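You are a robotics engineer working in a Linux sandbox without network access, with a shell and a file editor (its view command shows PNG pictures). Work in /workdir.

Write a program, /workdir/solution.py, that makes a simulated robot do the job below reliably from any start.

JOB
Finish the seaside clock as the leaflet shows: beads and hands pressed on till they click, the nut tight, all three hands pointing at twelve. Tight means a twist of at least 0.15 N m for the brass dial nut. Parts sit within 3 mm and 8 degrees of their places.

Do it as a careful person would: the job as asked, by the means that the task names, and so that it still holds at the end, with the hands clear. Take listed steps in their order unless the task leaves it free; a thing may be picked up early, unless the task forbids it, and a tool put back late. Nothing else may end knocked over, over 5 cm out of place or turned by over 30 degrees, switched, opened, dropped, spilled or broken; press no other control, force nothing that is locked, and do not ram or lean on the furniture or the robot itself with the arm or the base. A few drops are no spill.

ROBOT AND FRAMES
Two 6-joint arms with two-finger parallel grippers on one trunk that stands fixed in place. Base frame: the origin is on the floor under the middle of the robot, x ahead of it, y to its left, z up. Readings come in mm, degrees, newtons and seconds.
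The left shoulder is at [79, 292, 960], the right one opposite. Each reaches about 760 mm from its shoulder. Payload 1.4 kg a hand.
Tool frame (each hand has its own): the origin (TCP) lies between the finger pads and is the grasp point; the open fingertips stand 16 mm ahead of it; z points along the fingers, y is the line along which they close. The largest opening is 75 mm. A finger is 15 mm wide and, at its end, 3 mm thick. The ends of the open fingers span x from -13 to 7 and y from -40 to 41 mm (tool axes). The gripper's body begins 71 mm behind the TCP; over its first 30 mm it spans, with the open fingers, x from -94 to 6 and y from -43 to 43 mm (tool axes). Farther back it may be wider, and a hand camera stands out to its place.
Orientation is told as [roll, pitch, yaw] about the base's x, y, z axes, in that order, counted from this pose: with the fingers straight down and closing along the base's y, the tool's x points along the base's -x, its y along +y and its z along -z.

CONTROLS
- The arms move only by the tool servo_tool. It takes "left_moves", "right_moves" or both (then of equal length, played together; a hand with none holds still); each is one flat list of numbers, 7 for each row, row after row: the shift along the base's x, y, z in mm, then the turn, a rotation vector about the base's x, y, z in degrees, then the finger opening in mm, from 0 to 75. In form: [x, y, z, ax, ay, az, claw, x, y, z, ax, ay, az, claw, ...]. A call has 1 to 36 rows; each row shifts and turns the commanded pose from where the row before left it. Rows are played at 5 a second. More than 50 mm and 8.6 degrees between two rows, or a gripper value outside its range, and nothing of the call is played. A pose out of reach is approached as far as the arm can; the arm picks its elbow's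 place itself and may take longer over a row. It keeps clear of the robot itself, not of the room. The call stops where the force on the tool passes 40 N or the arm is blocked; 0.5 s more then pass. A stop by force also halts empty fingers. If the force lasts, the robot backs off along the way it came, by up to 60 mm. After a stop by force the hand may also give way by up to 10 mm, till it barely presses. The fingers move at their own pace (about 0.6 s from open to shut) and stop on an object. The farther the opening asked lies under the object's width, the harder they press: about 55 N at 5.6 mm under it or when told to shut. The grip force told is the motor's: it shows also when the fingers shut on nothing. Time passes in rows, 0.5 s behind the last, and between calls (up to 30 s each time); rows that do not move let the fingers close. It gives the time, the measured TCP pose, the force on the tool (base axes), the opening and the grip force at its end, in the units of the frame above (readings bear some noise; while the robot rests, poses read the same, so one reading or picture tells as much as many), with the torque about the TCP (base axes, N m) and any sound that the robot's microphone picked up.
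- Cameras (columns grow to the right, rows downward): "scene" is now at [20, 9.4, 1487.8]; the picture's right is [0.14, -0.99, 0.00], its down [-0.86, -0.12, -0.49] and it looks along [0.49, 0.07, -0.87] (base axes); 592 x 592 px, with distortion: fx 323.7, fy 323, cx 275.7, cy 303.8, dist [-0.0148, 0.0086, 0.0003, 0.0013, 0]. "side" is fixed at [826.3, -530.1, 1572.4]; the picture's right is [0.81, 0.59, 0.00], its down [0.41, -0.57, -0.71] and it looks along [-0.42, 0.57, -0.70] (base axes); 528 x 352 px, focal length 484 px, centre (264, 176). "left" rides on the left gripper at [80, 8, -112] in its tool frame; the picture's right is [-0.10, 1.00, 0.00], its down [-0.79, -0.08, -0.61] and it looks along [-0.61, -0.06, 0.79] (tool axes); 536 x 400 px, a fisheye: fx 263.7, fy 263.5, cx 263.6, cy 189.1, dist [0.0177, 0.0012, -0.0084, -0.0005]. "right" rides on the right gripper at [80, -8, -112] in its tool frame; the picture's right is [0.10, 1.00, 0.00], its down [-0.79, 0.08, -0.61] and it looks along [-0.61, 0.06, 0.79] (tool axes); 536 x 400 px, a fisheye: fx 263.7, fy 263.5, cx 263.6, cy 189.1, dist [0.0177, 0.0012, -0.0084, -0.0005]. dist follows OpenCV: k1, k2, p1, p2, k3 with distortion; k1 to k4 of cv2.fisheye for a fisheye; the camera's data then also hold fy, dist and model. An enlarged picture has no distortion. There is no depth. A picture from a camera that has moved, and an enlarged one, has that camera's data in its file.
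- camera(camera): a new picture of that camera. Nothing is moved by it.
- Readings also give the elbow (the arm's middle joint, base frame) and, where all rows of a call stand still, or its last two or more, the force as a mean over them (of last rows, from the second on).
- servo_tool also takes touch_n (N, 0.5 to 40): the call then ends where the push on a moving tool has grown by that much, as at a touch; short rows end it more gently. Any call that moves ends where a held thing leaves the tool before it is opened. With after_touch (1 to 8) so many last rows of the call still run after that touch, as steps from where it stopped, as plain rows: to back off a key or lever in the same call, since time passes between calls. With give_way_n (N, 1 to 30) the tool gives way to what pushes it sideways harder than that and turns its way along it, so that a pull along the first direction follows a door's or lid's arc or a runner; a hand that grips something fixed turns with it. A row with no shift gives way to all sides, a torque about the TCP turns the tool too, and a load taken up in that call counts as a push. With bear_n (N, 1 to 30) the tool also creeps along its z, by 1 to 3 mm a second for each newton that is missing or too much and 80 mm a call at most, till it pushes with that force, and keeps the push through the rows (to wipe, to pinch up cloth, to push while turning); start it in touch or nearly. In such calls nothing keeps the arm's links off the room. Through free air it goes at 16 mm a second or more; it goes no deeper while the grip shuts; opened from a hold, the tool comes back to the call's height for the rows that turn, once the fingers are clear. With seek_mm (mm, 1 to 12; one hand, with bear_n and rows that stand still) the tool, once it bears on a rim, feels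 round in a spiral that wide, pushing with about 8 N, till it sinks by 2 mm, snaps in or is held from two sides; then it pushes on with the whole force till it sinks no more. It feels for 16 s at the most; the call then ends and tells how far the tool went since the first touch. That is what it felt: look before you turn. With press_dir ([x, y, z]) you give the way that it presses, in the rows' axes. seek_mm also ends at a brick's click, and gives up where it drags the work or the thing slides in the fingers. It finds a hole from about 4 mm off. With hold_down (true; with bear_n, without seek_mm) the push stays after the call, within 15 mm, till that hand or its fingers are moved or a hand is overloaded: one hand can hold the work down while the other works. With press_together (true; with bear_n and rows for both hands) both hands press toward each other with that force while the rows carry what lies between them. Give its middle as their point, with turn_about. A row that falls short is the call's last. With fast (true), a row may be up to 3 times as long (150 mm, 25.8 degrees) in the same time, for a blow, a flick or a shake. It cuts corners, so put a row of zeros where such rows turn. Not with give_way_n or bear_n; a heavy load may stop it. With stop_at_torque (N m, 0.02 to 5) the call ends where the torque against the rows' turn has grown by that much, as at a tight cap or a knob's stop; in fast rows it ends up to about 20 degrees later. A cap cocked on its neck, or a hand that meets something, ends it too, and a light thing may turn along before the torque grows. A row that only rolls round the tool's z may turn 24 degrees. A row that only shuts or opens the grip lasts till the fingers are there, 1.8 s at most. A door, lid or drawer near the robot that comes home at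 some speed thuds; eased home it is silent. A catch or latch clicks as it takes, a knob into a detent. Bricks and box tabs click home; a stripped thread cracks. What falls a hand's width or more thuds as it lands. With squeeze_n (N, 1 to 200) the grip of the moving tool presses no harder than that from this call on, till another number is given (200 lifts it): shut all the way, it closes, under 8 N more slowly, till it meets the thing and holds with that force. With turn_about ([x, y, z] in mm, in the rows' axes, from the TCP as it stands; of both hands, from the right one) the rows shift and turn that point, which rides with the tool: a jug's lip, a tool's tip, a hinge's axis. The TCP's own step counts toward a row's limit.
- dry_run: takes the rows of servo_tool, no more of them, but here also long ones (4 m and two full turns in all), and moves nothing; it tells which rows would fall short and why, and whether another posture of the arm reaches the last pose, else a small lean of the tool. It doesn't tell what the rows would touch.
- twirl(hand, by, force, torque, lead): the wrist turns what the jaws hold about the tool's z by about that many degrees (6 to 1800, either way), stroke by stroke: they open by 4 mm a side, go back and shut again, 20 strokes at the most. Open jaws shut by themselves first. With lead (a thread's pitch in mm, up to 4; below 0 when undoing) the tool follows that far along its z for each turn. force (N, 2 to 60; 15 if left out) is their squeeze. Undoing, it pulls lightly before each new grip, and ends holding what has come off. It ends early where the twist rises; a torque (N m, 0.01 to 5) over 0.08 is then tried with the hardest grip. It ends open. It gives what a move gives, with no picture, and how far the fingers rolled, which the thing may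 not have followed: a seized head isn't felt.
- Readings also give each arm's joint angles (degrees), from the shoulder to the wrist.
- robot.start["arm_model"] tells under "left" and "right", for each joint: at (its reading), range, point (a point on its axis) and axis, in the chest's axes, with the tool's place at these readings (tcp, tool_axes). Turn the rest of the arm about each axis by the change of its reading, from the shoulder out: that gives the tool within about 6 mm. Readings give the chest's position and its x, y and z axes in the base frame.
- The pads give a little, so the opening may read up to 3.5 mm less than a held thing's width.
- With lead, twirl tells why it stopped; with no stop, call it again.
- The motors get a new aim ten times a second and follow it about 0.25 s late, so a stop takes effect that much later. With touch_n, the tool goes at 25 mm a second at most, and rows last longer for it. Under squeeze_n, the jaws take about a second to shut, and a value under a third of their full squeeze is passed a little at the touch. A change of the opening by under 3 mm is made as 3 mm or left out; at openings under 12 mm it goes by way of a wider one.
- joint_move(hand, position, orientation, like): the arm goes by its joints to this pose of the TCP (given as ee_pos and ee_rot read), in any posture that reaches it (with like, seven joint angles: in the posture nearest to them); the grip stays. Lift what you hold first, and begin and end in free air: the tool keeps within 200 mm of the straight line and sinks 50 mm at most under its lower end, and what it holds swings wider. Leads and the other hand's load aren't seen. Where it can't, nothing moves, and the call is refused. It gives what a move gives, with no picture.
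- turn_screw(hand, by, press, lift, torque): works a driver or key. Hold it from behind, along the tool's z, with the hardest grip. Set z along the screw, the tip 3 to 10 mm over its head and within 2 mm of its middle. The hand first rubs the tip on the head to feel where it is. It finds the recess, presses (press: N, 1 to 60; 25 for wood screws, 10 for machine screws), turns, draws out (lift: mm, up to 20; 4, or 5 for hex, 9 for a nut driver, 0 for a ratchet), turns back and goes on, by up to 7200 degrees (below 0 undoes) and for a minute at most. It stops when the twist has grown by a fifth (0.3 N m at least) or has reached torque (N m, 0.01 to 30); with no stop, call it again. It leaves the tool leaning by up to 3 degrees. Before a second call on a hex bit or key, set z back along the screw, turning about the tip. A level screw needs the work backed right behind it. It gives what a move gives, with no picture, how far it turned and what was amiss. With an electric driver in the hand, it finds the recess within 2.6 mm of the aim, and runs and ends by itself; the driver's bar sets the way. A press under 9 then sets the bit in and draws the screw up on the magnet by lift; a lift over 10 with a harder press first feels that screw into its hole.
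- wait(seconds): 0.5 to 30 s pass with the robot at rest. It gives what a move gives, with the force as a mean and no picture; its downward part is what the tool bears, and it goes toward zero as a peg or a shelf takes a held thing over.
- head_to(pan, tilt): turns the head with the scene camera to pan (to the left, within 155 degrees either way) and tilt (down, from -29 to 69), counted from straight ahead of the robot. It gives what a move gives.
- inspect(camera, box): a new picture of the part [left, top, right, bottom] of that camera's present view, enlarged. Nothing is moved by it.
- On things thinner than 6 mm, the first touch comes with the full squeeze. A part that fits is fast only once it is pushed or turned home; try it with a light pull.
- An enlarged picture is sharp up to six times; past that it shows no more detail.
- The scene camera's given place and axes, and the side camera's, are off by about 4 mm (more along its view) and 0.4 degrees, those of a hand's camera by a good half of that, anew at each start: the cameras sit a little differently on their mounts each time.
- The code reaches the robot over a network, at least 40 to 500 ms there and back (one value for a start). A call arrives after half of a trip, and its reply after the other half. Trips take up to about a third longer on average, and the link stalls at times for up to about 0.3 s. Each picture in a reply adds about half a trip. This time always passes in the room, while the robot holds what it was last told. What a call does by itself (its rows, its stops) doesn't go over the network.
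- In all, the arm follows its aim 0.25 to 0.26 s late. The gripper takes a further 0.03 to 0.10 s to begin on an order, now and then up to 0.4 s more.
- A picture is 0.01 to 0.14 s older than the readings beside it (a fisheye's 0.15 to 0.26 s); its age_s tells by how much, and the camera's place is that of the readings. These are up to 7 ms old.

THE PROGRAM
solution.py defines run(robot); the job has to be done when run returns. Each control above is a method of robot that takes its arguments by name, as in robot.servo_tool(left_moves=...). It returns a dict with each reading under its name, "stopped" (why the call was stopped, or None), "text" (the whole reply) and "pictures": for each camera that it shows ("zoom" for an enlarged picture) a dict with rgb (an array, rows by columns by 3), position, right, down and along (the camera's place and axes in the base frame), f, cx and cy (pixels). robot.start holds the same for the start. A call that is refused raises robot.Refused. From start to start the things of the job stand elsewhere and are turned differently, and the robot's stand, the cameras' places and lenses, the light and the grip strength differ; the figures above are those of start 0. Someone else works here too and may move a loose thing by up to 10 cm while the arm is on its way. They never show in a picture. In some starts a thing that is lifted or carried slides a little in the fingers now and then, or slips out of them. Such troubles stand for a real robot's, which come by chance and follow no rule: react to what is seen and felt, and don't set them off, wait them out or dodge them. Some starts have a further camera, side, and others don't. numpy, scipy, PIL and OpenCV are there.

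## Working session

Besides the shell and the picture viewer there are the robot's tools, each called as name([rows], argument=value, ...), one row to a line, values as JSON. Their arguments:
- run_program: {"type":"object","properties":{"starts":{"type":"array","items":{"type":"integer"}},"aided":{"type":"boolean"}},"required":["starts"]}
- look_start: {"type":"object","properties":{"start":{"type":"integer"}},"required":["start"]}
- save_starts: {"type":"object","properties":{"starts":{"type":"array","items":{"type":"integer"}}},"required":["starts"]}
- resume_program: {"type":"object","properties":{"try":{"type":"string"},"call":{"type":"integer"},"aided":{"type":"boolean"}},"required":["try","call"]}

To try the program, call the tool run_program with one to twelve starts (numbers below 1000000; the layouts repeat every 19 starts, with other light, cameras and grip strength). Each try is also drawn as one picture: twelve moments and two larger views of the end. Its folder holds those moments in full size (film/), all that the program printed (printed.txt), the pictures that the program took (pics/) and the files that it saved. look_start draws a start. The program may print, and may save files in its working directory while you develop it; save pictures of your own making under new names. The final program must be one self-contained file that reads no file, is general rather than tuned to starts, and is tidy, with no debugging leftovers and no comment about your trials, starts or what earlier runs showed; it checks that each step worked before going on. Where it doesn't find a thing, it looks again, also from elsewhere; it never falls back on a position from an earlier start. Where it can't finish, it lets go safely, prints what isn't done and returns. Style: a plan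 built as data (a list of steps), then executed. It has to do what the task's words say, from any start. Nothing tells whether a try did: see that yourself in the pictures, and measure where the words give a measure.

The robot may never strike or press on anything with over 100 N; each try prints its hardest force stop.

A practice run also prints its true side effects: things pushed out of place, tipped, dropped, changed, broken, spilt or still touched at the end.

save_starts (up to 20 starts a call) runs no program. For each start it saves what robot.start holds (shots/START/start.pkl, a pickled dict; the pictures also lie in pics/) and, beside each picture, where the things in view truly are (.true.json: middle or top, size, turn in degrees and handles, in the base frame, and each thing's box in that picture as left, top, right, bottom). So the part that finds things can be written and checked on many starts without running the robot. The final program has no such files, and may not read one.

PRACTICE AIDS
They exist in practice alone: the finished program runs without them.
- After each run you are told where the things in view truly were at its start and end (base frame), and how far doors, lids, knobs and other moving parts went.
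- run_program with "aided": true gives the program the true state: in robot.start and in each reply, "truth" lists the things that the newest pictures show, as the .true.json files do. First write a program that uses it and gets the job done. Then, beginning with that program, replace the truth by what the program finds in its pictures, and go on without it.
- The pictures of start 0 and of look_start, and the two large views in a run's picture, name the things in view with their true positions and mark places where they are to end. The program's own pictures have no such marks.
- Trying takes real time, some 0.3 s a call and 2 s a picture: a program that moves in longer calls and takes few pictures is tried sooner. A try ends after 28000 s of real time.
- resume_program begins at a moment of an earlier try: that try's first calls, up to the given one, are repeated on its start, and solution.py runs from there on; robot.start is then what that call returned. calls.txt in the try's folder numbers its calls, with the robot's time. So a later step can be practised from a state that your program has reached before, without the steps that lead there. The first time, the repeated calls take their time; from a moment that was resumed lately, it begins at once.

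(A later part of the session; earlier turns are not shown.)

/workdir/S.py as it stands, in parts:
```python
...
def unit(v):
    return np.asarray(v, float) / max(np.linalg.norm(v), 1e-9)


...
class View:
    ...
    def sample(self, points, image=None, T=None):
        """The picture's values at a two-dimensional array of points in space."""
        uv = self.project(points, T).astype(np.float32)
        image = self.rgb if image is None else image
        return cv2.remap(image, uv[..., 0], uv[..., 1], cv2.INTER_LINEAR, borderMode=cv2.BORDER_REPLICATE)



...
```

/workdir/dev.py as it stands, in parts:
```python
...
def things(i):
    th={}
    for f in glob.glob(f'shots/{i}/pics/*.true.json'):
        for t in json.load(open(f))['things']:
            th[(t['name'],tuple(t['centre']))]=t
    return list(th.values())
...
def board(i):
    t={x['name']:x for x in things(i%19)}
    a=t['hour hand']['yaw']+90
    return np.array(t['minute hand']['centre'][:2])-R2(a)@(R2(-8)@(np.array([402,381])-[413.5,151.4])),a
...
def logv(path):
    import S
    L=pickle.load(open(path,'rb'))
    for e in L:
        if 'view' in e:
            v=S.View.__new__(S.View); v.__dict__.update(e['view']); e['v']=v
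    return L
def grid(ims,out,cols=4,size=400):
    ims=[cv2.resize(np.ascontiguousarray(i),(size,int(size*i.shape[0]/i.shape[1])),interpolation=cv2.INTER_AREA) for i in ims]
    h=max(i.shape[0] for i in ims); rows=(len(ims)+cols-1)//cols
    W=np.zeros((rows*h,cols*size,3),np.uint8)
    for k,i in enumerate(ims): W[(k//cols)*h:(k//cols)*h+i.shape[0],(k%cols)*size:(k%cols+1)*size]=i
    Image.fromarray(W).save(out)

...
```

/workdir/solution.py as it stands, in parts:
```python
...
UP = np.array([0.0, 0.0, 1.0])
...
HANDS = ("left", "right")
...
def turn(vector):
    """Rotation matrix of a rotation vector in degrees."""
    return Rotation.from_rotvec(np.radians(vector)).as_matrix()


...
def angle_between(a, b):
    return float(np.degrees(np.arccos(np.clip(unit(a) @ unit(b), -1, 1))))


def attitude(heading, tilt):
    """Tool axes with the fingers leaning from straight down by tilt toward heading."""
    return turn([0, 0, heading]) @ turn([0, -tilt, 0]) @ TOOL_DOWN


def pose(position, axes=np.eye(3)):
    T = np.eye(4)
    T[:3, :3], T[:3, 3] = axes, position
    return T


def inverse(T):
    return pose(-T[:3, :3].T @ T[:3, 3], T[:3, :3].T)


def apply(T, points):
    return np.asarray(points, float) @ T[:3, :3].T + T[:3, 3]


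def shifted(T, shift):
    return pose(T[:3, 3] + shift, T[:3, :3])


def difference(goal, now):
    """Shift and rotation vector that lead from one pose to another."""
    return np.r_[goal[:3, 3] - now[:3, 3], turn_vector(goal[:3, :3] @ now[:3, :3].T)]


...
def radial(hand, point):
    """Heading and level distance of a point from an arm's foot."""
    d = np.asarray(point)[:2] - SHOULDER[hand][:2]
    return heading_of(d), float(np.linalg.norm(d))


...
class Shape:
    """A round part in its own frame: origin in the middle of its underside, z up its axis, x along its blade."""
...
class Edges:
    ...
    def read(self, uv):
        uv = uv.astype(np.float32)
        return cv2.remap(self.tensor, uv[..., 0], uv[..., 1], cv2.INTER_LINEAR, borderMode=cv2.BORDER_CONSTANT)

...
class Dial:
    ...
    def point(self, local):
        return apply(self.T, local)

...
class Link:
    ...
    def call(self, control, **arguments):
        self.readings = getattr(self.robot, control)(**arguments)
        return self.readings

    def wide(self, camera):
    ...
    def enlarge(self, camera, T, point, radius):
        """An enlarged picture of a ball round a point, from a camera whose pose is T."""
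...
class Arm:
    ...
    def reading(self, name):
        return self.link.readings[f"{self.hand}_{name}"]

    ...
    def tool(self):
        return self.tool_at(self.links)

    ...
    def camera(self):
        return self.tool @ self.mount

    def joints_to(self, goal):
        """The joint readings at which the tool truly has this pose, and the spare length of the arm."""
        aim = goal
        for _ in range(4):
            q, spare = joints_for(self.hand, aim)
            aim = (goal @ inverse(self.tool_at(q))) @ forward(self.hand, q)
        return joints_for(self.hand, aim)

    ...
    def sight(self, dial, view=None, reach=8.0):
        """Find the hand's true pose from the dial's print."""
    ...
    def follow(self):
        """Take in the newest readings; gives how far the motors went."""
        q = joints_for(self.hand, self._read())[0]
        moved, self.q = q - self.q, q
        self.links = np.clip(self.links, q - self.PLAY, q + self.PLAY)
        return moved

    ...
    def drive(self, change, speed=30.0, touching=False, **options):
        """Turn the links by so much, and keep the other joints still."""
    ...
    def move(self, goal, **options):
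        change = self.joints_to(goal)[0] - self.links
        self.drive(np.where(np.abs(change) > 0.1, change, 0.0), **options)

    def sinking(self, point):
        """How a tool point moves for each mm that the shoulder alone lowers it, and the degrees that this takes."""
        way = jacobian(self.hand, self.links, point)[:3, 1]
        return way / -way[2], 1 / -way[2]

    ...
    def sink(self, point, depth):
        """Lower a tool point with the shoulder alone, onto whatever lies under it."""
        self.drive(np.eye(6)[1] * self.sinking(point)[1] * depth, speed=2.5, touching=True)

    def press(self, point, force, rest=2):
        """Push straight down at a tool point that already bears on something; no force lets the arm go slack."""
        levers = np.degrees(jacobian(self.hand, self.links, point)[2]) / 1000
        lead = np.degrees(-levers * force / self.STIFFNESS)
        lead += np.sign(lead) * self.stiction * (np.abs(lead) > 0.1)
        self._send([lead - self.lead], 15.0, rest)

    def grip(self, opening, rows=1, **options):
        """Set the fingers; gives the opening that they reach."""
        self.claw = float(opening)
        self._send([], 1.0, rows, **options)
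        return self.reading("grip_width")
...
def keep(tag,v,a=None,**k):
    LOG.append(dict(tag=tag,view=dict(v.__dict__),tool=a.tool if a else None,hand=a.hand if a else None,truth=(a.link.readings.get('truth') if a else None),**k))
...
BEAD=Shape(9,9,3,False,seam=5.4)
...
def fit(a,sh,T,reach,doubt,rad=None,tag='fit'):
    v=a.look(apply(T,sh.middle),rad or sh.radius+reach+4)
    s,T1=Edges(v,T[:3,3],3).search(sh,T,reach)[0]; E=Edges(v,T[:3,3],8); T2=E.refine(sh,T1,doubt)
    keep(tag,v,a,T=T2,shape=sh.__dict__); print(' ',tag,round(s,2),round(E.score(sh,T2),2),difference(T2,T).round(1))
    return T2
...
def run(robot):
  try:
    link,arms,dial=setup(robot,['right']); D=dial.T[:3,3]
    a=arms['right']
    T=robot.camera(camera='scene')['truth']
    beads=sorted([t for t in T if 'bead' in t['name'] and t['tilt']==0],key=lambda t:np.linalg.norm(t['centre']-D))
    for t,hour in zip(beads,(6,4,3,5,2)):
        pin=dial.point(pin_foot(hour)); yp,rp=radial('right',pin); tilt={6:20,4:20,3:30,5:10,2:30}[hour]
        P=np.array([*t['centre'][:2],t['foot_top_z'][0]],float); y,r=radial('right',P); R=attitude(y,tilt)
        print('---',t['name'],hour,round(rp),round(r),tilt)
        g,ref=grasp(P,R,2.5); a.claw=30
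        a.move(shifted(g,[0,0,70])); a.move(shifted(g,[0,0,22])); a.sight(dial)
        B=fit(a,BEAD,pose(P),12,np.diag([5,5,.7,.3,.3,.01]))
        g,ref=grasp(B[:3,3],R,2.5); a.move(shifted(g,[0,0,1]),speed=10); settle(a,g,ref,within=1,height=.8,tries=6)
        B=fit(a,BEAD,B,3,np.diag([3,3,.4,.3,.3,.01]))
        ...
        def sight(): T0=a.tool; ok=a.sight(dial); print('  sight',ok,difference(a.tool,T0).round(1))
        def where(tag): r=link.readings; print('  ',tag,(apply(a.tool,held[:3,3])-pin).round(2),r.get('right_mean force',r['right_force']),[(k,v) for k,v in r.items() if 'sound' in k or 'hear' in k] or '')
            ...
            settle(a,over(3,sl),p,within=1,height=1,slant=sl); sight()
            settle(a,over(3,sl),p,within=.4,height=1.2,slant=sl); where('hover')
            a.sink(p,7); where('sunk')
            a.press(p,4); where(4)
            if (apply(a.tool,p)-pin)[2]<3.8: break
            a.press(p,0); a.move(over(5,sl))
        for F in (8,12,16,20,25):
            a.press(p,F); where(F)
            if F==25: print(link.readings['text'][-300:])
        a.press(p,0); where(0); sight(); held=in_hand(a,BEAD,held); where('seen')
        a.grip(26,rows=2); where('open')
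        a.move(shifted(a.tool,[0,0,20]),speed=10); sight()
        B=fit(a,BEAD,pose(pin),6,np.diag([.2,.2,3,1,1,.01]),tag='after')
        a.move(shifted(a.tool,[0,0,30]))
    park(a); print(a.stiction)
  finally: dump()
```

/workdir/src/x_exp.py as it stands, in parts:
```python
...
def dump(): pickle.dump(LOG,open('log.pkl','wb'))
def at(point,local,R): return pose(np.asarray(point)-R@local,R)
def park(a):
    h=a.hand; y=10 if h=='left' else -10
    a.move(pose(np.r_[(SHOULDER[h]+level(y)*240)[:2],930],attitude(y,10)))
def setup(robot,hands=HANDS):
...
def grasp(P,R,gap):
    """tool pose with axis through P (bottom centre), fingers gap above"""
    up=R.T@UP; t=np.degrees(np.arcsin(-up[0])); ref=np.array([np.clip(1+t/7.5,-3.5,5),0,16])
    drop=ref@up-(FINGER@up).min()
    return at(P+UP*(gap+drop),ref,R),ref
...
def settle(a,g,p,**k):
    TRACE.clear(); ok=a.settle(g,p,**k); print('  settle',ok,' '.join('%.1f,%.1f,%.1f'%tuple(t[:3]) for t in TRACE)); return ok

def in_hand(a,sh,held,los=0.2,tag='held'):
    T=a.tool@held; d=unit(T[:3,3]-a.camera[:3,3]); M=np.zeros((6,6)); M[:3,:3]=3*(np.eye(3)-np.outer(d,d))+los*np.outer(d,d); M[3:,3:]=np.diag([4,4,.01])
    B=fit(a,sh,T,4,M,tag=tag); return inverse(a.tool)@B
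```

```bash
cd /workdir && head -100 runs/010_start0/printed.txt | cut -c1-260
```

```text
left mount [ 1.28  1.11 -0.82] stiction [0.18 0.7  0.3  0.18 0.25 0.25]
right mount [ 4.36  0.02 -1.84] stiction [0.18 0.7  0.3  0.18 0.25 0.25]
right True [-2.1  4.4 -1.6 -0.9 -2.7  0.7]
right True [-1.3 -1.1  1.1  0.2 -0.   0. ]
right True [ 1.3 -0.3  0.4  0.2  0.  -0.3]
--- pink flower bead 6 520 442 20
  fit 0.77 0.84 [-1.   0.8 -0.2  0.1 -0.1 -0. ]
  settle True 0.2,0.1,-2.1 -0.0,-0.2,0.1
  fit 0.52 0.73 [-0.5  0.3  0.7  0.2 -0.2  0. ]
  grip 17.0 55.5
  held 0.46 0.44 [ 0.4 -0.1  0.  -0.5 -0.9 -0. ]
  held [ 4.6  0.1 18.1] [-0.34  0.02 -0.94]
  sight True [ 1.8 -1.7 -2.3 -0.4  0.  -0.2]
  held 0.43 0.55 [-0.1 -0.1 -0.1 -2.4  0.9 -0. ]
  settle False -1.6,5.0,-5.6 -0.1,0.1,-0.4 -0.2,0.2,-0.5 0.0,0.2,-1.3 -0.4,-0.4,-1.3 0.2,0.5,2.7 -2.1,-3.0,-2.6 -0.0,0.2,1.0 -0.8,-1.0,1.5 -0.1,0.1,1.6 -1.2,-1.5,-0.2
  sight True [-0.1 -0.2 -0.1 -0.   0.   0.1]
  settle False -1.0,-1.3,-0.1 -0.1,1.1,0.1 -1.5,-2.0,-0.5 0.2,0.6,-0.1 -0.4,-0.5,0.1 -1.0,-0.3,0.6 -0.8,-0.7,0.7 -0.8,-0.7,0.8 0.2,0.1,1.3 -0.0,0.5,2.9 -0.0,0.3,2.2
   hover [ 0.17 -0.03  5.82] [2.2, 2.4, -2.0] 
   sunk [-0.15 -0.34  1.91] [-4.5, -6.4, 0.8] 
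   4 [-0.06 -0.92 -1.16] [1.22, 2.9, 4.81] 
   8 [-0.22 -1.63 -2.86] [0.24, 1.5, 9.63] 
   12 [-0.4  -2.52 -3.65] [-1.83, -1.23, 13.12] 
   16 [ 0.15 -3.32 -4.52] [-1.3, 0.41, 17.21] 
   20 [ 0.38 -5.43 -6.26] [-1.22, 0.88, 21.6] 
   25 [-1.2  -7.36 -7.67] [0.05, 1.29, 26.11] 
t_joint angles: [56.4, 55.3, 0.0, 67.4, 38.8, 87.1, 1.4]
right_elbow: [191.1, -103.0, 1110.0]
right joints allow a turn about the tool's z of: [120.0, -120.0]
chest position: [-0.4, -0.1, 960.0]
chest axes: [[1.0, 0.0, 0.0003], [0.0, 1.0, 0.0001], [-0.0003, -0.0001, 1.0]]
head pan, tilt: [8.1, 60.6]
   0 [ 1.51 -1.58 -1.45] [-2.46, -3.95, 0.4] 
  sight True [-1.5  1.6  0.6  0.1  0.1  0.1]
  held 0.41 0.57 [ 0.3  0.3  0.3  1.5 -1.6  0. ]
   seen [ 0.21  0.35 -0.54] [-2.46, -3.95, 0.4] 
   open [-0.93 -1.41 -0.46] [-3.4, -4.5, 0.63] 
  sight True [ 0.  -0.6 -1.3 -0.2 -0.  -0. ]
  after 0.65 0.82 [ 0.  -0.3 -0.4  1.  -0.6  0. ]
--- pink flower bead 4 499 402 20
  fit 0.73 0.85 [-0.6  0.5 -0.2  0.1 -0.1  0. ]
  settle True 0.5,-0.0,-0.4
  fit 0.52 0.7 [-0.5  0.  -0.2  0.2 -0.2 -0. ]
  grip 16.6 54.9
  held 0.49 0.55 [ 0.5  0.1  0.3  0.5 -0.8 -0. ]
  held [ 5.7  0.1 19. ] [-0.32  0.   -0.95]
  sight True [-0.3  0.2  0.1 -0.   0.   0.1]
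  held 0.43 0.45 [-0.1  0.  -0.2 -0.1  0.6 -0. ]
  settle True 2.7,3.1,-4.6 0.2,0.3,0.3
  sight True [ 0.2  0.   0.1  0.1 -0.1 -0. ]
  settle True 0.0,0.2,0.3
   hover [0.66 0.49 7.74] [-4.3, -4.5, 0.8] 
   sunk [ 0.01 -0.26  1.67] [-1.4, -2.2, 0.8] 
   4 [-0.38 -0.9  -0.74] [2.58, 3.25, 6.78] 
   8 [-0.62 -1.46 -1.76] [-2.11, -2.19, 9.65] 
   12 [-0.57 -1.91 -2.47] [-2.61, -2.79, 13.91] 
   16 [-0.82 -3.08 -3.62] [-1.13, -0.16, 18.03] 
   20 [-1.02 -3.39 -4.32] [-1.8, -1.08, 21.36] 
   25 [-2.58 -5.95 -7.58] [-0.32, 0.87, 26.03] 
_joint angles: [48.8, 53.3, 0.0, 70.8, 40.0, 88.4, -2.3]
right_elbow: [213.0, -125.9, 1118.1]
right joints allow a turn about the tool's z of: [120.0, -120.0]
chest position: [-0.4, -0.1, 960.0]
chest axes: [[1.0, 0.0, 0.0004], [0.0, 1.0, 0.0001], [-0.0004, -0.0001, 1.0]]
head pan, tilt: [8.1, 60.6]
   0 [ 0.8  -1.62 -2.25] [-4.37, -4.61, 0.55] 
  sight True [-0.8  1.   0.3  0.1  0.   0.1]
  held 0.45 0.6 [ 0.5  1.1  1.3  3.1 -0.7  0. ]
   seen [ 0.49  0.47 -0.66] [-4.37, -4.61, 0.55] 
   open [-0.69 -0.73 -0.5 ] [-4.36, -4.92, 0.67] 
  sight True [ 0.2 -0.9 -0.6 -0.1  0.  -0.1]
  after 0.59 0.77 [ 0.  -0.3 -0.6 -0.  -0.1  0. ]
--- yellow flower bead 3 522 547 30
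  fit 0.73 0.74 [-0.4  1.9 -0.4  0.1 -0.2  0. ]
  settle True 0.8,0.1,-0.5
  fit 0.48 0.57 [-0.2  0.4  0.2  0.2 -0.2  0. ]
  grip 16.6 55.1
  held 0.6 0.65 [-0.2  0.2 -0.4 -0.7  0.3 -0. ]
  held [ 5.9  0.1 18.8] [-0.5   0.01 -0.86]
  sight True [ 0.9 -0.7 -0.4 -0.1 -0.  -0.2]
  held 0.5 0.55 [ 0.1  0.  -0.1 -0.3  0.3  0. ]
  settle True 1.5,5.4,-4.9 0.9,1.5,0.0 -1.4,-1.1,-1.0 1.1,1.4,0.8 -0.8,-0.3,-0.9
  sight True [-0.3 -0.1 -0.5 -0.   0.   0.2]
  settle True -0.6,-0.3,-0.5 -0.3,-0.5,-0.3 -0.5,-0.4,-0.4 -0.3,-0.4,0.0 -0.9,0.1,-0.1 -0.5,-0.3,0.2 -0.5,-0.3,0.2 -0.4,-0.2,0.2
   hover [1.14 0.92 7.84] [0.8, 1.6, -0.4] 
   sunk [0.21 0.14 1.95] [2.7, 2.9, 0.3] 
   4 [-0.2  -0.32 -1.32] [0.26, 0.57, 4.03] 
   8 [ 1.11 -1.98 -3.48] [1.12, 1.31, 8.53] [('heard', 'snap')]
   12 [ 0.88 -3.5  -4.69] [-1.28, -0.56, 13.24] 
   16 [-0.16 -4.72 -6.3 ] [0.78, 1.16, 17.76] 
   20 [-2.21 -6.88 -8.94] [0.42, 1.81, 20.72] 
   25 [ -3.64  -8.14 -12.76] [0.68, 1.84, 24.75] 
t_joint angles: [44.8, 47.4, 0.0, 86.8, 16.9, 88.1, 0.5]
right_elbow: [212.0, -148.9, 1139.3]
right joints allow a turn about the tool's z of: [120.0, -120.0]
chest position: [-0.4, -0.1, 960.0]
chest axes: [[1.0, 0.0, 0.0004], [0.0, 1.0, 0.0001], [-0.0004, -0.0001, 1.0]]
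head pan, tilt: [8.1, 60.6]
   0 [ 1.42 -0.84 -2.5 ] [-3.97, -3.79, -0.59] 
  sight True [-0.1  2.   1.2  0.2 -0.   0.4]
  held 0.47 0.54 [-0.   0.1  0.2 -0.7  1.2  0. ]
```

```bash
cd /workdir && sed -n '100,135p' runs/010_start0/printed.txt | cut -c1-200; grep -n -i -E "snap|heard" runs/010_start0/calls.txt | cut -c1-200; sed -n '50,56p' runs/010_start0/calls.txt | cut -c1-250
```

```text
  held 0.47 0.54 [-0.   0.1  0.2 -0.7  1.2  0. ]
   seen [ 1.28  1.39 -1.11] [-3.97, -3.79, -0.59] 
   open [-0.31 -0.24 -1.88] [-2.18, -1.66, 0.61] 
  sight True [ 0.2 -1.1 -0.9 -0.2 -0.  -0. ]
  after 0.58 0.61 [ 0.  -0.2 -0.3 -2.   0.8 -0. ]
--- white flower bead 5 498 472 10
  fit 0.78 0.91 [ 0.9  1.  -0.2  0.1 -0.1 -0. ]
  settle True -0.4,0.2,-2.2 1.2,1.1,2.0 -1.9,-1.0,-2.6 -1.7,-0.9,-1.8 1.4,0.8,1.3 -4.6,-3.0,-4.9 -0.3,-0.2,0.3
  fit 0.62 0.78 [ 0.8 -1.2  0.2  0.1 -0.2 -0. ]
  grip 16.6 55.0
  held 0.49 0.54 [-0.6  1.4  0.2 -0.2 -0.4 -0. ]
  held [ 3.1  0.1 18.6] [-0.17  0.01 -0.98]
  sight True [-0.3 -0.3 -1.2 -0.1 -0.1  0. ]
  held 0.48 0.56 [ 0.   0.2 -0.1  0.5 -0.1  0. ]
  settle True 2.6,1.9,-11.7 1.6,1.2,4.1 0.7,0.5,-1.1 0.2,-0.2,0.3
  sight True [ 0.2  0.   0.1  0.   0.  -0. ]
  settle True 0.0,-0.2,0.3
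   hover [0.55 0.97 7.74] [3.8, 4.6, -0.6] 
   sunk [-0.98 -1.29  4.4 ] [-3.6, -4.0, 0.2] 
   4 [-0.05 -0.42 -0.96] [1.0, 1.62, 3.12] 
   8 [-0.13 -1.06 -2.43] [0.74, 1.57, 8.95] 
   12 [-0.13 -1.59 -3.05] [2.01, 3.17, 13.57] 
   16 [-0.24 -1.74 -3.8 ] [0.82, 1.22, 16.9] 
   20 [-0.31 -2.31 -4.65] [1.06, 2.12, 20.9] 
   25 [-1.11 -3.63 -6.52] [-1.07, -0.97, 24.49] 
t_joint angles: [53.1, 59.2, 0.0, 58.8, 51.4, 87.8, 0.2]
right_elbow: [207.9, -103.1, 1094.9]
right joints allow a turn about the tool's z of: [120.0, -120.0]
chest position: [-0.4, -0.1, 960.0]
chest axes: [[1.0, 0.0, 0.0003], [0.0, 1.0, 0.0001], [-0.0003, -0.0001, 1.0]]
head pan, tilt: [8.1, 60.6]
   0 [ 0.61 -0.4   0.83] [-3.43, -4.88, -0.96] 
  sight True [-0.3  0.6  0.4  0.1  0.   0. ]
  held 0.48 0.61 [ 0.1  0.2  0.3 -0.6  0.5 -0. ]
   seen [0.36 0.49 1.56] [-3.43, -4.88, -0.96] 
   open [0.28 0.43 1.56] [-1.02, -1.33, -0.08] 
50 67.2 s servo_tool
51 67.5 s inspect
52 69.3 s servo_tool
53 70.5 s servo_tool
54 71.7 s servo_tool
55 72.9 s servo_tool
56 74.1 s servo_tool
```

```bash
cd /workdir && python - <<'EOF'
s=open('solution.py').read()
s=s.replace("        self.readings = getattr(self.robot, control)(**arguments)\n","        self.readings = getattr(self.robot, control)(**arguments)\n        if self.readings.get('heard'): print('      HEARD',self.readings['heard'])\n")
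s=s.replace("for t,hour in zip(beads,(6,4,3,5,2)):","for t,hour in zip(beads,(6,4,3,5)):")
s=s.replace("            if F==25: print(link.readings['text'][-300:])\n","            if F in (8,20): keep('load',link.enlarge('scene',link.lenses['scene'].T,D,115)); keep('side',link.enlarge('side',link.lenses['side'].T,D,115)); print('   ',a.sight(dial,reach=20)); where('seen')\n")
s=s.replace("        a.move(shifted(a.tool,[0,0,20]),speed=10); sight()\n","        print('  light',a.grip(0,rows=8,squeeze_n=2),a.reading('grasp_force')); a.move(shifted(a.tool,[0,0,4]),speed=2); where('pull'); B=fit(a,BEAD,a.tool@held,6,np.diag([.2,.2,3,1,1,.01]),tag='pulled'); print((B[:3,3]-pin).round(1)); keep('load',link.enlarge('scene',link.lenses['scene'].T,D,115)); a.grip(26,rows=3,squeeze_n=200)\n        a.move(shifted(a.tool,[0,0,20]),speed=10); sight()\n")
open('solution.py','w').write(s)
EOF
```

```text
(no output)
```

run_program(starts=[0], aided=true)

```text
start 0: the program ran to its end; ended at 341 s after 261 calls; force stops 0; side effects: none; picture: runs/011_start0/film.png
truly, at the start (base frame, mm): white dial collar middle [273.0, 404.0, 761.0], turned -82.0 degrees; red flower bead middle [407.0, -160.0, 757.0], turned -82.0 degrees; pink flower bead middle [355.0, -27.0, 757.0], turned -65.0 degrees; white flower bead middle [456.0, -44.0, 757.0], turned -82.0 degrees; yellow flower bead middle [302.0, -253.0, 746.0], turned 39.0 degrees; white flower bead middle [392.0, -53.0, 757.0], turned -82.0 degrees; pink flower bead middle [505.0, -87.0, 757.0], turned -175.0 degrees; yellow flower bead middle [522.0, -8.0, 757.0], turned 152.0 degrees; pink flower bead middle [385.0, -119.0, 757.0], turned 171.0 degrees; white flower bead middle [319.0, -129.0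, 757.0], turned -80.0 degrees; yellow flower bead middle [286.0, -76.0, 757.0], turned 147.0 degrees; white flower bead middle [451.0, -212.0, 746.0], turned 70.0 degrees; pink flower bead middle [385.0, 0.0, 757.0], turned -82.0 degrees; brass dial nut middle [257.0, 253.0, 755.0], turned 163.0 degrees; hour hand middle [382.0, 444.0, 762.0], turned -82.0 degrees; minute hand middle [402.0, 381.0, 762.0], turned -82.0 degrees
truly, at the end (base frame, mm): white dial collar middle [273.0, 404.0, 761.0], turned -82.0 degrees; red flower bead middle [407.0, -160.0, 757.0], turned -82.0 degrees; pink flower bead middle [383.0, 79.0, 779.0], turned -58.0 degrees; white flower bead middle [352.0, 104.0, 779.0], turned -59.0 degrees; yellow flower bead middle [302.0, -253.0, 746.0], turned 39.0 degrees; white flower bead middle [392.0, -53.0, 757.0], turned -82.0 degrees; pink flower bead middle [505.0, -87.0, 757.0], turned -175.0 degrees; yellow flower bead middle [423.0, 74.0, 779.0], turned 160.0 degrees; pink flower bead middle [385.0, -119.0, 757.0], turned 171.0 degrees; white flower bead middle [319.0, -129.0, 757.0], turned -80.0 degrees; yellow flower bead middle [286.0, -76.0, 757.0], turned 147.0 degrees; white flower bead middle [451.0, -212.0, 746.0], turned 70.0 degrees; pink flower bead middle [337.0, 141.0, 779.0], turned -66.0 degrees; brass dial nut middle [257.0, 253.0, 755.0], turned 163.0 degrees; hour hand middle [383.0, 444.0, 762.0], turned -82.0 degrees; minute hand middle [402.0, 381.0, 762.0], turned -82.0 degrees
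24.7] 
   0 [4.77 5.1  3.36] [-4.95, -4.52, 0.85] 
  sight False [0. 0. 0. 0. 0. 0.]
  held 0.45 0.54 [ 0.2  0.6  0.5  3.5 -1.3  0. ]
   seen [5.   5.72 3.88] [-4.95, -4.52, 0.85] 
   open [3.47 3.75 3.4 ] [-3.9, -3.65, 1.69] 
  light 17.6 5.9
   pull [2.69 4.3  5.69] [-2.1, -1.2, -3.1] 
  pulled 0.49 0.66 [ 0.8  0.7  1.7  0.9 -0.5 -0. ]
[3.5 5.  7.4]
  sight False [0. 0. 0. 0. 0. 0.]
  after 0.27 0.27 [-2.5  2.3  0.2 -0.   0.9 -0. ]
--- white flower bead 5 498 472 10
  fit 0.78 0.9 [ 2.7  1.2  0.7  0.1 -0.1  0. ]
  settle True 0.4,1.1,-2.5 1.4,1.8,2.7 1.0,0.4,1.0 0.1,-0.2,0.6
  fit 0.61 0.75 [ 0.8 -0.6  0.1  0.1 -0.2 -0. ]
  grip 16.6 54.8
  held 0.5 0.54 [-0.4  1.1  0.2  0.7  0.3  0. ]
  held [ 5.3  0.  20.4] [-0.19 -0.01 -0.98]
  sight True [-1.1 -0.3 -1.5 -0.2 -0.   0.6]
  held 0.52 0.61 [ 0.1  0.2 -0.   0.8 -0.2  0. ]
  settle True 3.5,2.4,-10.9 -0.8,-0.4,1.8 -0.6,-0.9,-6.7 -0.4,-0.1,-0.9
  sight True [ 0.9 -0.3 -0.1  0.  -0.  -0. ]
  settle False -1.4,0.2,-0.8 -0.0,0.6,4.6 -0.6,-0.7,-0.2 -0.7,-0.9,0.2 -0.4,-0.6,-1.1 -0.5,-0.7,-1.2 -0.5,-0.4,-0.9 -0.1,-0.7,-0.9 -1.2,-1.5,-3.6 0.7,1.1,-0.5 -1.1,-1.3,-3.0
   hover [ 2.31  2.98 10.96] [-2.9, -2.9, 0.1] 
   sunk [2.7  3.52 4.62] [-0.8, -1.9, 1.6] 
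   4 [2.72 3.08 4.01] [-0.74, -0.87, 5.96] 
  settle True -1.1,-3.2,-2.0 -0.1,-0.2,-1.2 -0.1,-0.1,-1.1 -0.9,-1.2,-0.6 -0.9,-1.2,-0.6 0.1,0.1,-0.4
  sight True [ 0.5 -0.3  0.3  0.  -0.  -0.1]
  settle True -0.4,0.5,-0.8 -0.8,-1.1,-1.2 -0.5,-0.6,1.5 0.1,0.3,1.1
   hover [0.27 0.22 6.92] [-2.4, -3.2, -1.2] 
   sunk [-0.02 -0.18  0.15] [-6.9, -8.2, 1.8] 
   4 [-0.23 -0.76 -0.84] [-2.48, -2.65, 5.53] 
   8 [ 0.11 -0.81 -0.94] [0.06, 0.89, 10.57] 
    True
   seen [-0.04 -0.26  0.32] [0.06, 0.89, 10.57] 
   12 [-0.36 -0.7  -0.71] [-3.33, -4.15, 12.9] 
   16 [-0.6  -1.37 -1.89] [0.72, 1.85, 18.02] 
   20 [-0.29 -1.42 -2.29] [-2.61, -3.52, 21.58] 
    True
   seen [-0.23 -0.56 -0.28] [-2.61, -3.52, 21.58] 
   25 [-0.86 -1.47 -1.92] [-2.18, -1.7, 26.0] 
   0 [0.79 1.35 3.44] [-3.61, -5.23, -0.35] 
  sight True [-0.4 -1.  -2.9 -0.4 -0.  -0. ]
  held 0.54 0.71 [ 0.3  0.7  0.4  2.6 -1.6  0. ]
   seen [0.69 0.8  1.03] [-3.61, -5.23, -0.35] 
   open [1.67 2.15 1.38] [0.64, 1.07, 0.24] 
  light 17.6 4.4
   pull [ 4.75  5.79 13.93] [-4.0, -4.6, -1.8] 
  pulled 0.6 0.82 [-1.2 -1.8 -2.2 -0.6  0.6  0. ]
[ 3.5  4.  11.7]
  sight True [-0.4 -0.3 -0.8 -0.1  0.1  0.1]
  after 0.83 0.91 [-0.  -0.  -0.3  0.3 -0.2 -0. ]
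[0.15207352 1.12126086 0.22956878 0.28647411 0.26141646 0.25724155]
```

```bash
cd /workdir && grep -v -E "settle|  fit|  held" runs/011_start0/printed.txt | cut -c1-160
```

```text
left mount [ 1.28  1.11 -0.82] stiction [0.18 0.7  0.3  0.18 0.25 0.25]
right mount [ 4.36  0.02 -1.84] stiction [0.18 0.7  0.3  0.18 0.25 0.25]
right True [-1.8  4.2 -1.7 -0.8 -2.6  0.6]
right True [-1.1 -0.7  1.8  0.2 -0.1  0.2]
right True [ 1.  -0.   0.5  0.1 -0.  -0.4]
--- pink flower bead 6 520 442 20
  grip 17.0 54.7
  sight True [ 1.4 -1.5 -1.6 -0.3  0.  -0.1]
  sight True [-0.1 -0.3 -0.7 -0.1  0.   0. ]
   hover [0.24 0.25 6.33] [0.1, 0.1, -0.8] 
   sunk [-0.16 -0.35  1.01] [-2.4, -1.9, 1.4] 
   4 [-0.49 -1.03 -1.18] [-1.89, -1.95, 5.4] 
   8 [-0.23 -1.77 -2.27] [-0.48, 0.68, 9.35] 
    True
   seen [-0.08 -0.21 -0.26] [-0.48, 0.68, 9.35] 
   12 [-0.11 -0.84 -1.66] [1.27, 2.79, 14.39] 
   16 [ 0.39 -1.89 -2.32] [0.24, 2.1, 17.79] 
   20 [ 0.59 -3.29 -3.4 ] [-1.79, -1.92, 20.77] 
    True
   seen [-0.22 -0.28 -0.6 ] [-1.79, -1.92, 20.77] 
   25 [-2.05 -2.56 -3.31] [-1.8, -0.97, 25.73] 
   0 [0.57 2.88 3.44] [-1.88, -2.61, 0.38] 
  sight True [-0.6 -2.8 -4.1 -0.6  0.3 -0. ]
   seen [ 0.2  -0.   -0.48] [-1.88, -2.61, 0.38] 
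   open [ 0.15 -1.25 -0.17] [0.53, 0.73, 0.18] 
  light 17.6 5.9
   pull [-0.62 -2.05  4.37] [2.9, 5.4, -1.5] 
  pulled 0.43 0.41 [ 1.4  1.9  2.8  0.6  1.3 -0. ]
[ 0.7 -0.1  7.1]
  sight True [ 1.2 -1.2 -0.6 -0.2 -0.1 -0.1]
  after 0.35 0.34 [ 2.6  0.3  2.7  0.5  0.2 -0. ]
--- pink flower bead 4 499 402 20
  grip 16.6 54.9
  sight True [-0.7  0.  -0.8 -0.2  0.1  0.1]
  sight True [-0.1  0.1 -0.   0.1  0.   0. ]
   hover [1.07 0.94 8.74] [2.4, 3.0, 0.1] 
   sunk [-0.14 -0.38  1.1 ] [-3.3, -3.7, 1.5] 
   4 [-0.74 -1.06 -1.21] [0.41, 0.01, 5.01] 
   8 [-0.72 -1.42 -1.91] [-0.3, -0.05, 10.37] 
    True
   seen [-0.07 -0.36 -0.46] [-0.3, -0.05, 10.37] 
   12 [-0.54 -0.97 -1.92] [-0.41, -0.13, 13.79] 
   16 [-0.72 -2.04 -2.71] [-0.86, -0.2, 17.81] 
   20 [-0.43 -3.09 -3.81] [-1.51, -0.22, 21.62] 
    True
   seen [ 0.   -0.41 -1.76] [-1.51, -0.22, 21.62] 
   25 [-1.94 -2.68 -5.49] [1.13, 1.1, 25.82] 
   0 [2.11 2.63 0.15] [-2.56, -2.62, 0.72] 
  sight True [-1.6 -2.7 -2.8 -0.6  0.4 -0.1]
   seen [ 1.    0.92 -1.06] [-2.56, -2.62, 0.72] 
   open [ 1.19  0.29 -0.84] [-1.35, -1.4, 0.66] 
  light 17.6 4.7
   pull [1.93 2.08 3.62] [-0.9, -1.7, -1.8] 
  pulled 0.49 0.71 [0.3 0.1 0.2 0.3 0.2 0. ]
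[2.2 2.2 3.8]
  sight True [ 0.5 -0.7 -0.9 -0.1  0.  -0.1]
  after 0.58 0.76 [-0.3 -0.1 -0.4 -0.4  0.1 -0. ]
--- yellow flower bead 3 522 547 30
  grip 16.6 54.8
  sight True [-0.1 -0.4 -0.5 -0.1  0.   0. ]
  sight True [ 0.3 -0.1 -0.1 -0.1 -0.1  0. ]
   hover [ 2.28  0.94 10.59] [-5.1, -4.5, 0.5] 
   sunk [ 1.21 -0.18  3.04] [-2.6, -2.4, 1.3] 
      HEARD snap
   4 [ 1.16 -0.15 -1.91] [-0.53, 0.32, 3.48] [('heard', 'snap')]
   8 [ 1.19 -1.15 -2.99] [0.83, 1.69, 11.13] 
    True
   seen [ 1.16  1.12 -1.23] [0.83, 1.69, 11.13] 
   12 [ 0.85  0.59 -2.49] [-1.26, -0.45, 14.33] 
   16 [-0.03 -1.04 -3.75] [-1.46, -0.49, 18.28] 
   20 [-1.05 -2.84 -5.18] [-1.42, -0.88, 21.35] 
    True
   seen [ 1.02  1.   -1.39] [-1.42, -0.88, 21.35] 
   25 [-1.24 -1.76 -6.66] [-1.47, -0.33, 24.7] 
   0 [4.77 5.1  3.36] [-4.95, -4.52, 0.85] 
  sight False [0. 0. 0. 0. 0. 0.]
   seen [5.   5.72 3.88] [-4.95, -4.52, 0.85] 
   open [3.47 3.75 3.4 ] [-3.9, -3.65, 1.69] 
  light 17.6 5.9
   pull [2.69 4.3  5.69] [-2.1, -1.2, -3.1] 
  pulled 0.49 0.66 [ 0.8  0.7  1.7  0.9 -0.5 -0. ]
[3.5 5.  7.4]
  sight False [0. 0. 0. 0. 0. 0.]
  after 0.27 0.27 [-2.5  2.3  0.2 -0.   0.9 -0. ]
--- white flower bead 5 498 472 10
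  grip 16.6 54.8
  sight True [-1.1 -0.3 -1.5 -0.2 -0.   0.6]
  sight True [ 0.9 -0.3 -0.1  0.  -0.  -0. ]
   hover [ 2.31  2.98 10.96] [-2.9, -2.9, 0.1] 
   sunk [2.7  3.52 4.62] [-0.8, -1.9, 1.6] 
   4 [2.72 3.08 4.01] [-0.74, -0.87, 5.96] 
  sight True [ 0.5 -0.3  0.3  0.  -0.  -0.1]
   hover [0.27 0.22 6.92] [-2.4, -3.2, -1.2] 
   sunk [-0.02 -0.18  0.15] [-6.9, -8.2, 1.8] 
   4 [-0.23 -0.76 -0.84] [-2.48, -2.65, 5.53] 
   8 [ 0.11 -0.81 -0.94] [0.06, 0.89, 10.57] 
    True
   seen [-0.04 -0.26  0.32] [0.06, 0.89, 10.57] 
   12 [-0.36 -0.7  -0.71] [-3.33, -4.15, 12.9] 
   16 [-0.6  -1.37 -1.89] [0.72, 1.85, 18.02] 
   20 [-0.29 -1.42 -2.29] [-2.61, -3.52, 21.58] 
    True
   seen [-0.23 -0.56 -0.28] [-2.61, -3.52, 21.58] 
   25 [-0.86 -1.47 -1.92] [-2.18, -1.7, 26.0] 
   0 [0.79 1.35 3.44] [-3.61, -5.23, -0.35] 
  sight True [-0.4 -1.  -2.9 -0.4 -0.  -0. ]
   seen [0.69 0.8  1.03] [-3.61, -5.23, -0.35] 
   open [1.67 2.15 1.38] [0.64, 1.07, 0.24] 
  light 17.6 4.4
   pull [ 4.75  5.79 13.93] [-4.0, -4.6, -1.8] 
  pulled 0.6 0.82 [-1.2 -1.8 -2.2 -0.6  0.6  0. ]
[ 3.5  4.  11.7]
  sight True [-0.4 -0.3 -0.8 -0.1  0.1  0.1]
  after 0.83 0.91 [-0.  -0.  -0.3  0.3 -0.2 -0. ]
[0.15207352 1.12126086 0.22956878 0.28647411 0.26141646 0.25724155]
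```

```bash
cd /workdir && cat src/[a-e]_*.py > S.py; python -c "
from dev import *
L=logv('runs/011_start0/log.pkl')
s=[e['v'].rgb for e in L if e['tag']=='side']; l=[e['v'].rgb for e in L if e['tag']=='load']
L=logv('runs/007_start4/log.pkl')
ims=[s[2],s[3],l[4],l[8]]
for e in L:
    if e['tag']=='arbor':
        v=e['v']; D=e['D'][:3,3]+e['D'][:3,:3]@[1.05,.5,0]; u=unit(np.cross(np.array([0,0,1.]),D-v.eye)) if 0 else None
        import S
        u=S.unit(np.cross(S.UP,D-v.eye)); z,x=np.meshgrid(np.arange(36,-4,-.1),np.arange(-20,20,.1),indexing='ij')
        im=v.sample(D+x[...,None]*u+z[...,None]*S.UP).copy()
        for k in range(0,36,5): cv2.line(im,(120,int((36-k)*10)),(140,int((36-k)*10)),(255,0,0)); cv2.putText(im,str(k),(90,int((36-k)*10)+4),0,.45,(255,0,0))
        for k in range(-5,6): cv2.line(im,(200+k*10,390),(200+k*10,399),(255,0,0))
        ims.append(im)
grid(ims,'pics/g.png',4,400)
"
```

```text
(no output)
```

View /workdir/pics/g.png

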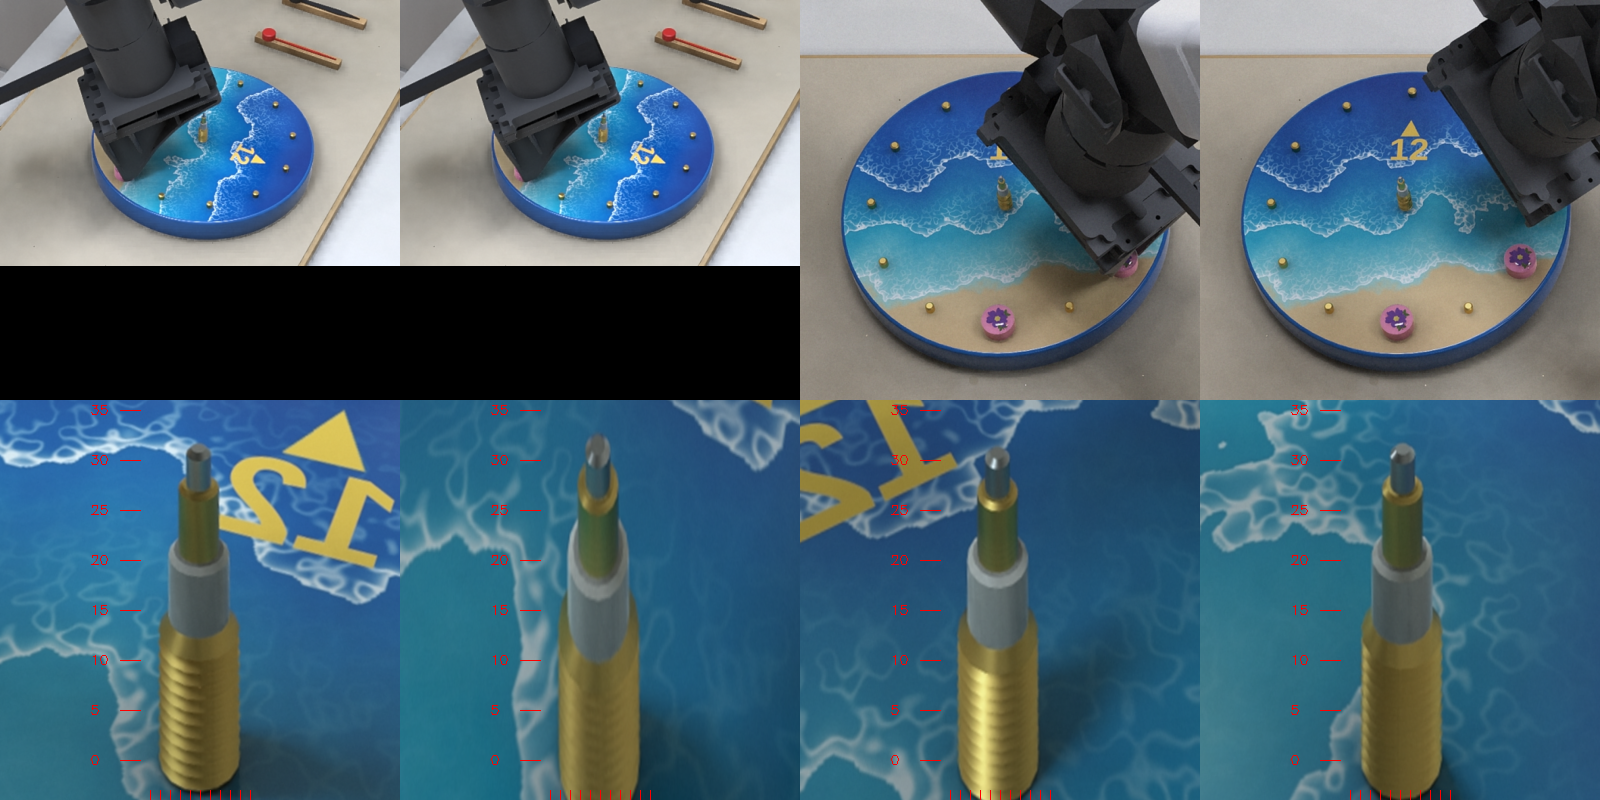

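```bash
cd /workdir && python -c "
from dev import *; from S import *
for i in range(19):
    D,h=board(i); D=np.r_[D,0]; T=pose(D,turn([0,0,h]))
    th=things(i); nut=[t for t in th if 'nut' in t['name']]
    f=lambda P:[int(radial(a,P)[1]) for a in HANDS]
    print(i,D[:2].round(),round(h),'dial',f(D),'hour',f(apply(T,[-10,294,0]))[0],'second',f(apply(T,[-10,164,0]))[0],'collar',f(apply(T,[-104,269,0]))[0],'nut',nut and (nut[0]['centre'],f(nut[0]['centre'])[0]),'hd',int(radial('left',D)[0]-h),int(radial('right',D)[0]-h), 'bead-dial',min(int(np.hypot(*(np.array(t['centre'][:2])-D[:2]))) for t in th if 'bead' in t['name']))
"
cat src/[a-e]_*.py src/x_exp.py > solution.py && cat >> solution.py <<'EOF'
def run(robot):
  try:
    link,arms,dial=setup(robot,['left']); D=dial.T[:3,3]
    a=arms['left']; call=link.call
    def loud(c,**k):
        r=call(c,**k)
        if r.get('heard'): print('      HEARD',r['heard'])
        return r
    link.call=loud
    T=robot.camera(camera='scene')['truth']
    nut=[t for t in T if 'nut' in t['name']][0]
    jobs=[('collar',Shape(17.3,5.8,4.7),dial.point([-104,269,-15.4]),10,1.5,0,14),('nut',Shape(11.8,8,4.1),np.r_[nut['centre'][:2],751.],0,2.5,6,14),
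      ('hour',Shape(7.5,6,3.5),dial.point([-10,295,-14.4]),10,1.5,15,21),('minute',Shape(7,6,2.5),dial.point([-10,229,-14.4]),10,1.5,21,27.3),('second',Shape(6.5,6,1.5,False),dial.point([-10,164,-14.4]),10,1.5,27.5,30.8)]
    for name,sh,P,tilt,gap,seat,top in jobs:
        y,r=radial('left',P); yp=radial('left',D)[0]
        if sh.radius<8: y=yp=dial.heading-15
        R=attitude(y,tilt); pin=D; print('---',name)
        g,ref=grasp(P,R,gap); a.claw=2*sh.radius+12
        a.move(shifted(g,[0,0,70])); a.move(shifted(g,[0,0,22]))
        B=fit(a,sh,pose(P),12,np.diag([5,5,1.5,.3,.3,.01])); print('  local',apply(inverse(dial.T),B[:3,3]).round(1))
        g,ref=grasp(B[:3,3],R,gap); a.move(shifted(g,[0,0,1]),speed=10); settle(a,g,ref,within=.8,height=.6,tries=6)
        B=fit(a,sh,B,3,np.diag([3,3,.4,.3,.3,.01]))
        print('  grip',a.grip(0,rows=2),a.reading('grasp_force'))
        held=inverse(a.tool)@B
        a.move(shifted(a.tool,[0,0,12]),speed=4); a.move(shifted(a.tool,[0,0,65]))
        held=in_hand(a,sh,held); print('  held',held[:3,3].round(1),held[:3,2].round(2))
        def over(dz,sl=-UP,top=30.8):
            R0=attitude(yp,tilt); ax=R0@held[:3,2]; R1=turn(unit(np.cross(ax,UP))*angle_between(ax,UP))@R0
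            return at(pin+UP*top-sl*dz,held[:3,3],R1)
        def sight(): T0=a.tool; ok=a.sight(dial); print('  sight',ok,difference(a.tool,T0).round(1))
        def where(tag): r=link.readings; print('  ',tag,(apply(a.tool,held[:3,3])-pin).round(2),r.get('left_mean force',r['left_force']),r['left_wrist_torque'])
        a.move(over(25)); a.move(over(10),speed=10); sight()
        held=in_hand(a,sh,held); p=held[:3,3]; sl=a.sinking(p)[0]
        if name!='second':
            settle(a,over(4),p,within=.8,height=1.5); sight(); where('above')
            a.drive(a.joints_to(over(2,top=top))[0]-a.links,speed=3,touching=True); where('down')
            a.drive(a.joints_to(over(-1,top=seat))[0]-a.links,speed=2,touching=True); where('down')
            a.press(p,4); where(4)
        else:
          for k in range(5):
            settle(a,over(2.5,sl),p,within=1,height=1,slant=sl); sight()
            settle(a,over(2.5,sl),p,within=.3,height=1.2,slant=sl); where('hover')
            a.sink(p,5); where('sunk')
            a.press(p,3); where(3)
            if (apply(a.tool,p)-pin)[2]<top-2.2: break
            a.press(p,0); a.move(over(5,sl))
        if sh.radius<8:
          for F in (6,9,12,16,20,25):
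            if link.readings.get('heard'): break
            a.press(p,F); where(F)
        a.press(p,0); where(0); sight(); held=in_hand(a,sh,held); where('seen')
        if name=='nut':
            for k in range(10):
                r=link.call('twirl',hand='left',by=360,force=20,torque=0.2,lead=1.0); a.follow(); a.lead[:]=0
                print({k:v for k,v in r.items() if k not in('text','truth','pictures') and not any(x in k for x in ('right','chest','head','joint','elbow'))})
                sight(); B=fit(a,sh,pose(D+UP*10),7,np.diag([.2,.2,3,3,3,.01]),tag='nut'); print((B[:3,3]-D).round(2))
                if r['stopped']: break
            print(r['text'])
        a.grip(2*sh.radius+8,rows=2); where('open')
        a.move(shifted(a.tool,[0,0,40]),speed=10); sight()
        B=fit(a,sh,pose(pin+UP*seat),8,np.diag([.2,.2,3,1,1,.01]),tag='after'); print('  final',(B[:3,3]-D).round(2))
        a.move(shifted(a.tool,[0,0,30]))
    park(a); print(a.stiction); keep('end',link.enlarge('scene',link.lenses['scene'].T,D,115))
  finally: dump()
EOF
```

```text
0 [414. 151.] 8 dial [383, 573] hour 333 second 321 collar 236 nut ([257.0, 253.0, 755.0], 202) hd -30 43 bead-dial 154
1 [445. -11.] 5 dial [495, 481] hour 350 second 390 collar 263 nut ([318.0, 199.0, 755.0], 277) hd -43 31 bead-dial 151
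2 [390. 112.] -2 dial [380, 528] hour 347 second 327 collar 250 nut ([240.0, 249.0, 755.0], 187) hd -27 53 bead-dial 155
3 [414.  52.] -10 dial [432, 499] hour 397 second 382 collar 300 nut ([270.0, 265.0, 751.0], 212) hd -25 54 bead-dial 144
4 [475.  38.] -12 dial [490, 535] hour 467 second 450 collar 370 nut ([390.0, 274.0, 755.0], 331) hd -20 51 bead-dial 122
5 [554. -48.] 0 dial [604, 554] hour 487 second 518 collar 398 nut ([388.0, 51.0, 755.0], 411) hd -35 27 bead-dial 132
6 [514.  11.] -1 dial [538, 550] hour 449 second 464 collar 355 nut ([345.0, 76.0, 755.0], 362) hd -31 35 bead-dial 140
7 [ 474. -105.] -9 dial [579, 457] hour 463 second 492 collar 374 nut ([396.0, 130.0, 755.0], 376) hd -35 34 bead-dial 173
8 [440. 104.] 10 dial [427, 554] hour 331 second 343 collar 235 nut ([235.0, 298.0, 755.0], 175) hd -37 36 bead-dial 132
9 [468.  48.] 12 dial [480, 536] hour 339 second 376 collar 251 nut ([367.0, 163.0, 755.0], 336) hd -43 28 bead-dial 125
10 [418.   3.] -1 dial [465, 469] hour 353 second 375 collar 260 nut ([339.0, 212.0, 755.0], 292) hd -38 41 bead-dial 146
11 [451. -77.] -10 dial [543, 450] hour 440 second 461 collar 348 nut ([326.0, 178.0, 755.0], 292) hd -33 39 bead-dial 143
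12 [415. 184.] 9 dial [373, 599] hour 344 second 322 collar 248 nut ([332.0, 292.0, 755.0], 272) hd -27 44 bead-dial 154
13 [497. 115.] 5 dial [474, 603] hour 415 second 413 collar 319 nut ([338.0, 215.0, 755.0], 290) hd -27 38 bead-dial 172
14 [460.  56.] -6 dial [467, 535] hour 423 second 414 collar 326 nut ([403.0, 267.0, 755.0], 344) hd -25 47 bead-dial 140
15 [385. -29.] -4 dial [462, 422] hour 336 second 365 collar 245 nut ([229.0, 210.0, 755.0], 191) hd -41 43 bead-dial 147
16 [379.  55.] 3 dial [402, 477] hour 298 second 311 collar 202 nut ([217.0, 278.0, 755.0], 158) hd -40 45 bead-dial 130
17 [505.  84.] 5 dial [495, 588] hour 416 second 424 collar 321 nut ([368.0, 237.0, 755.0], 314) hd -30 35 bead-dial 147
18 [539.  85.] 3 dial [525, 615] hour 460 second 463 collar 364 nut ([451.0, 293.0, 755.0], 391) hd -27 35 bead-dial 144
```

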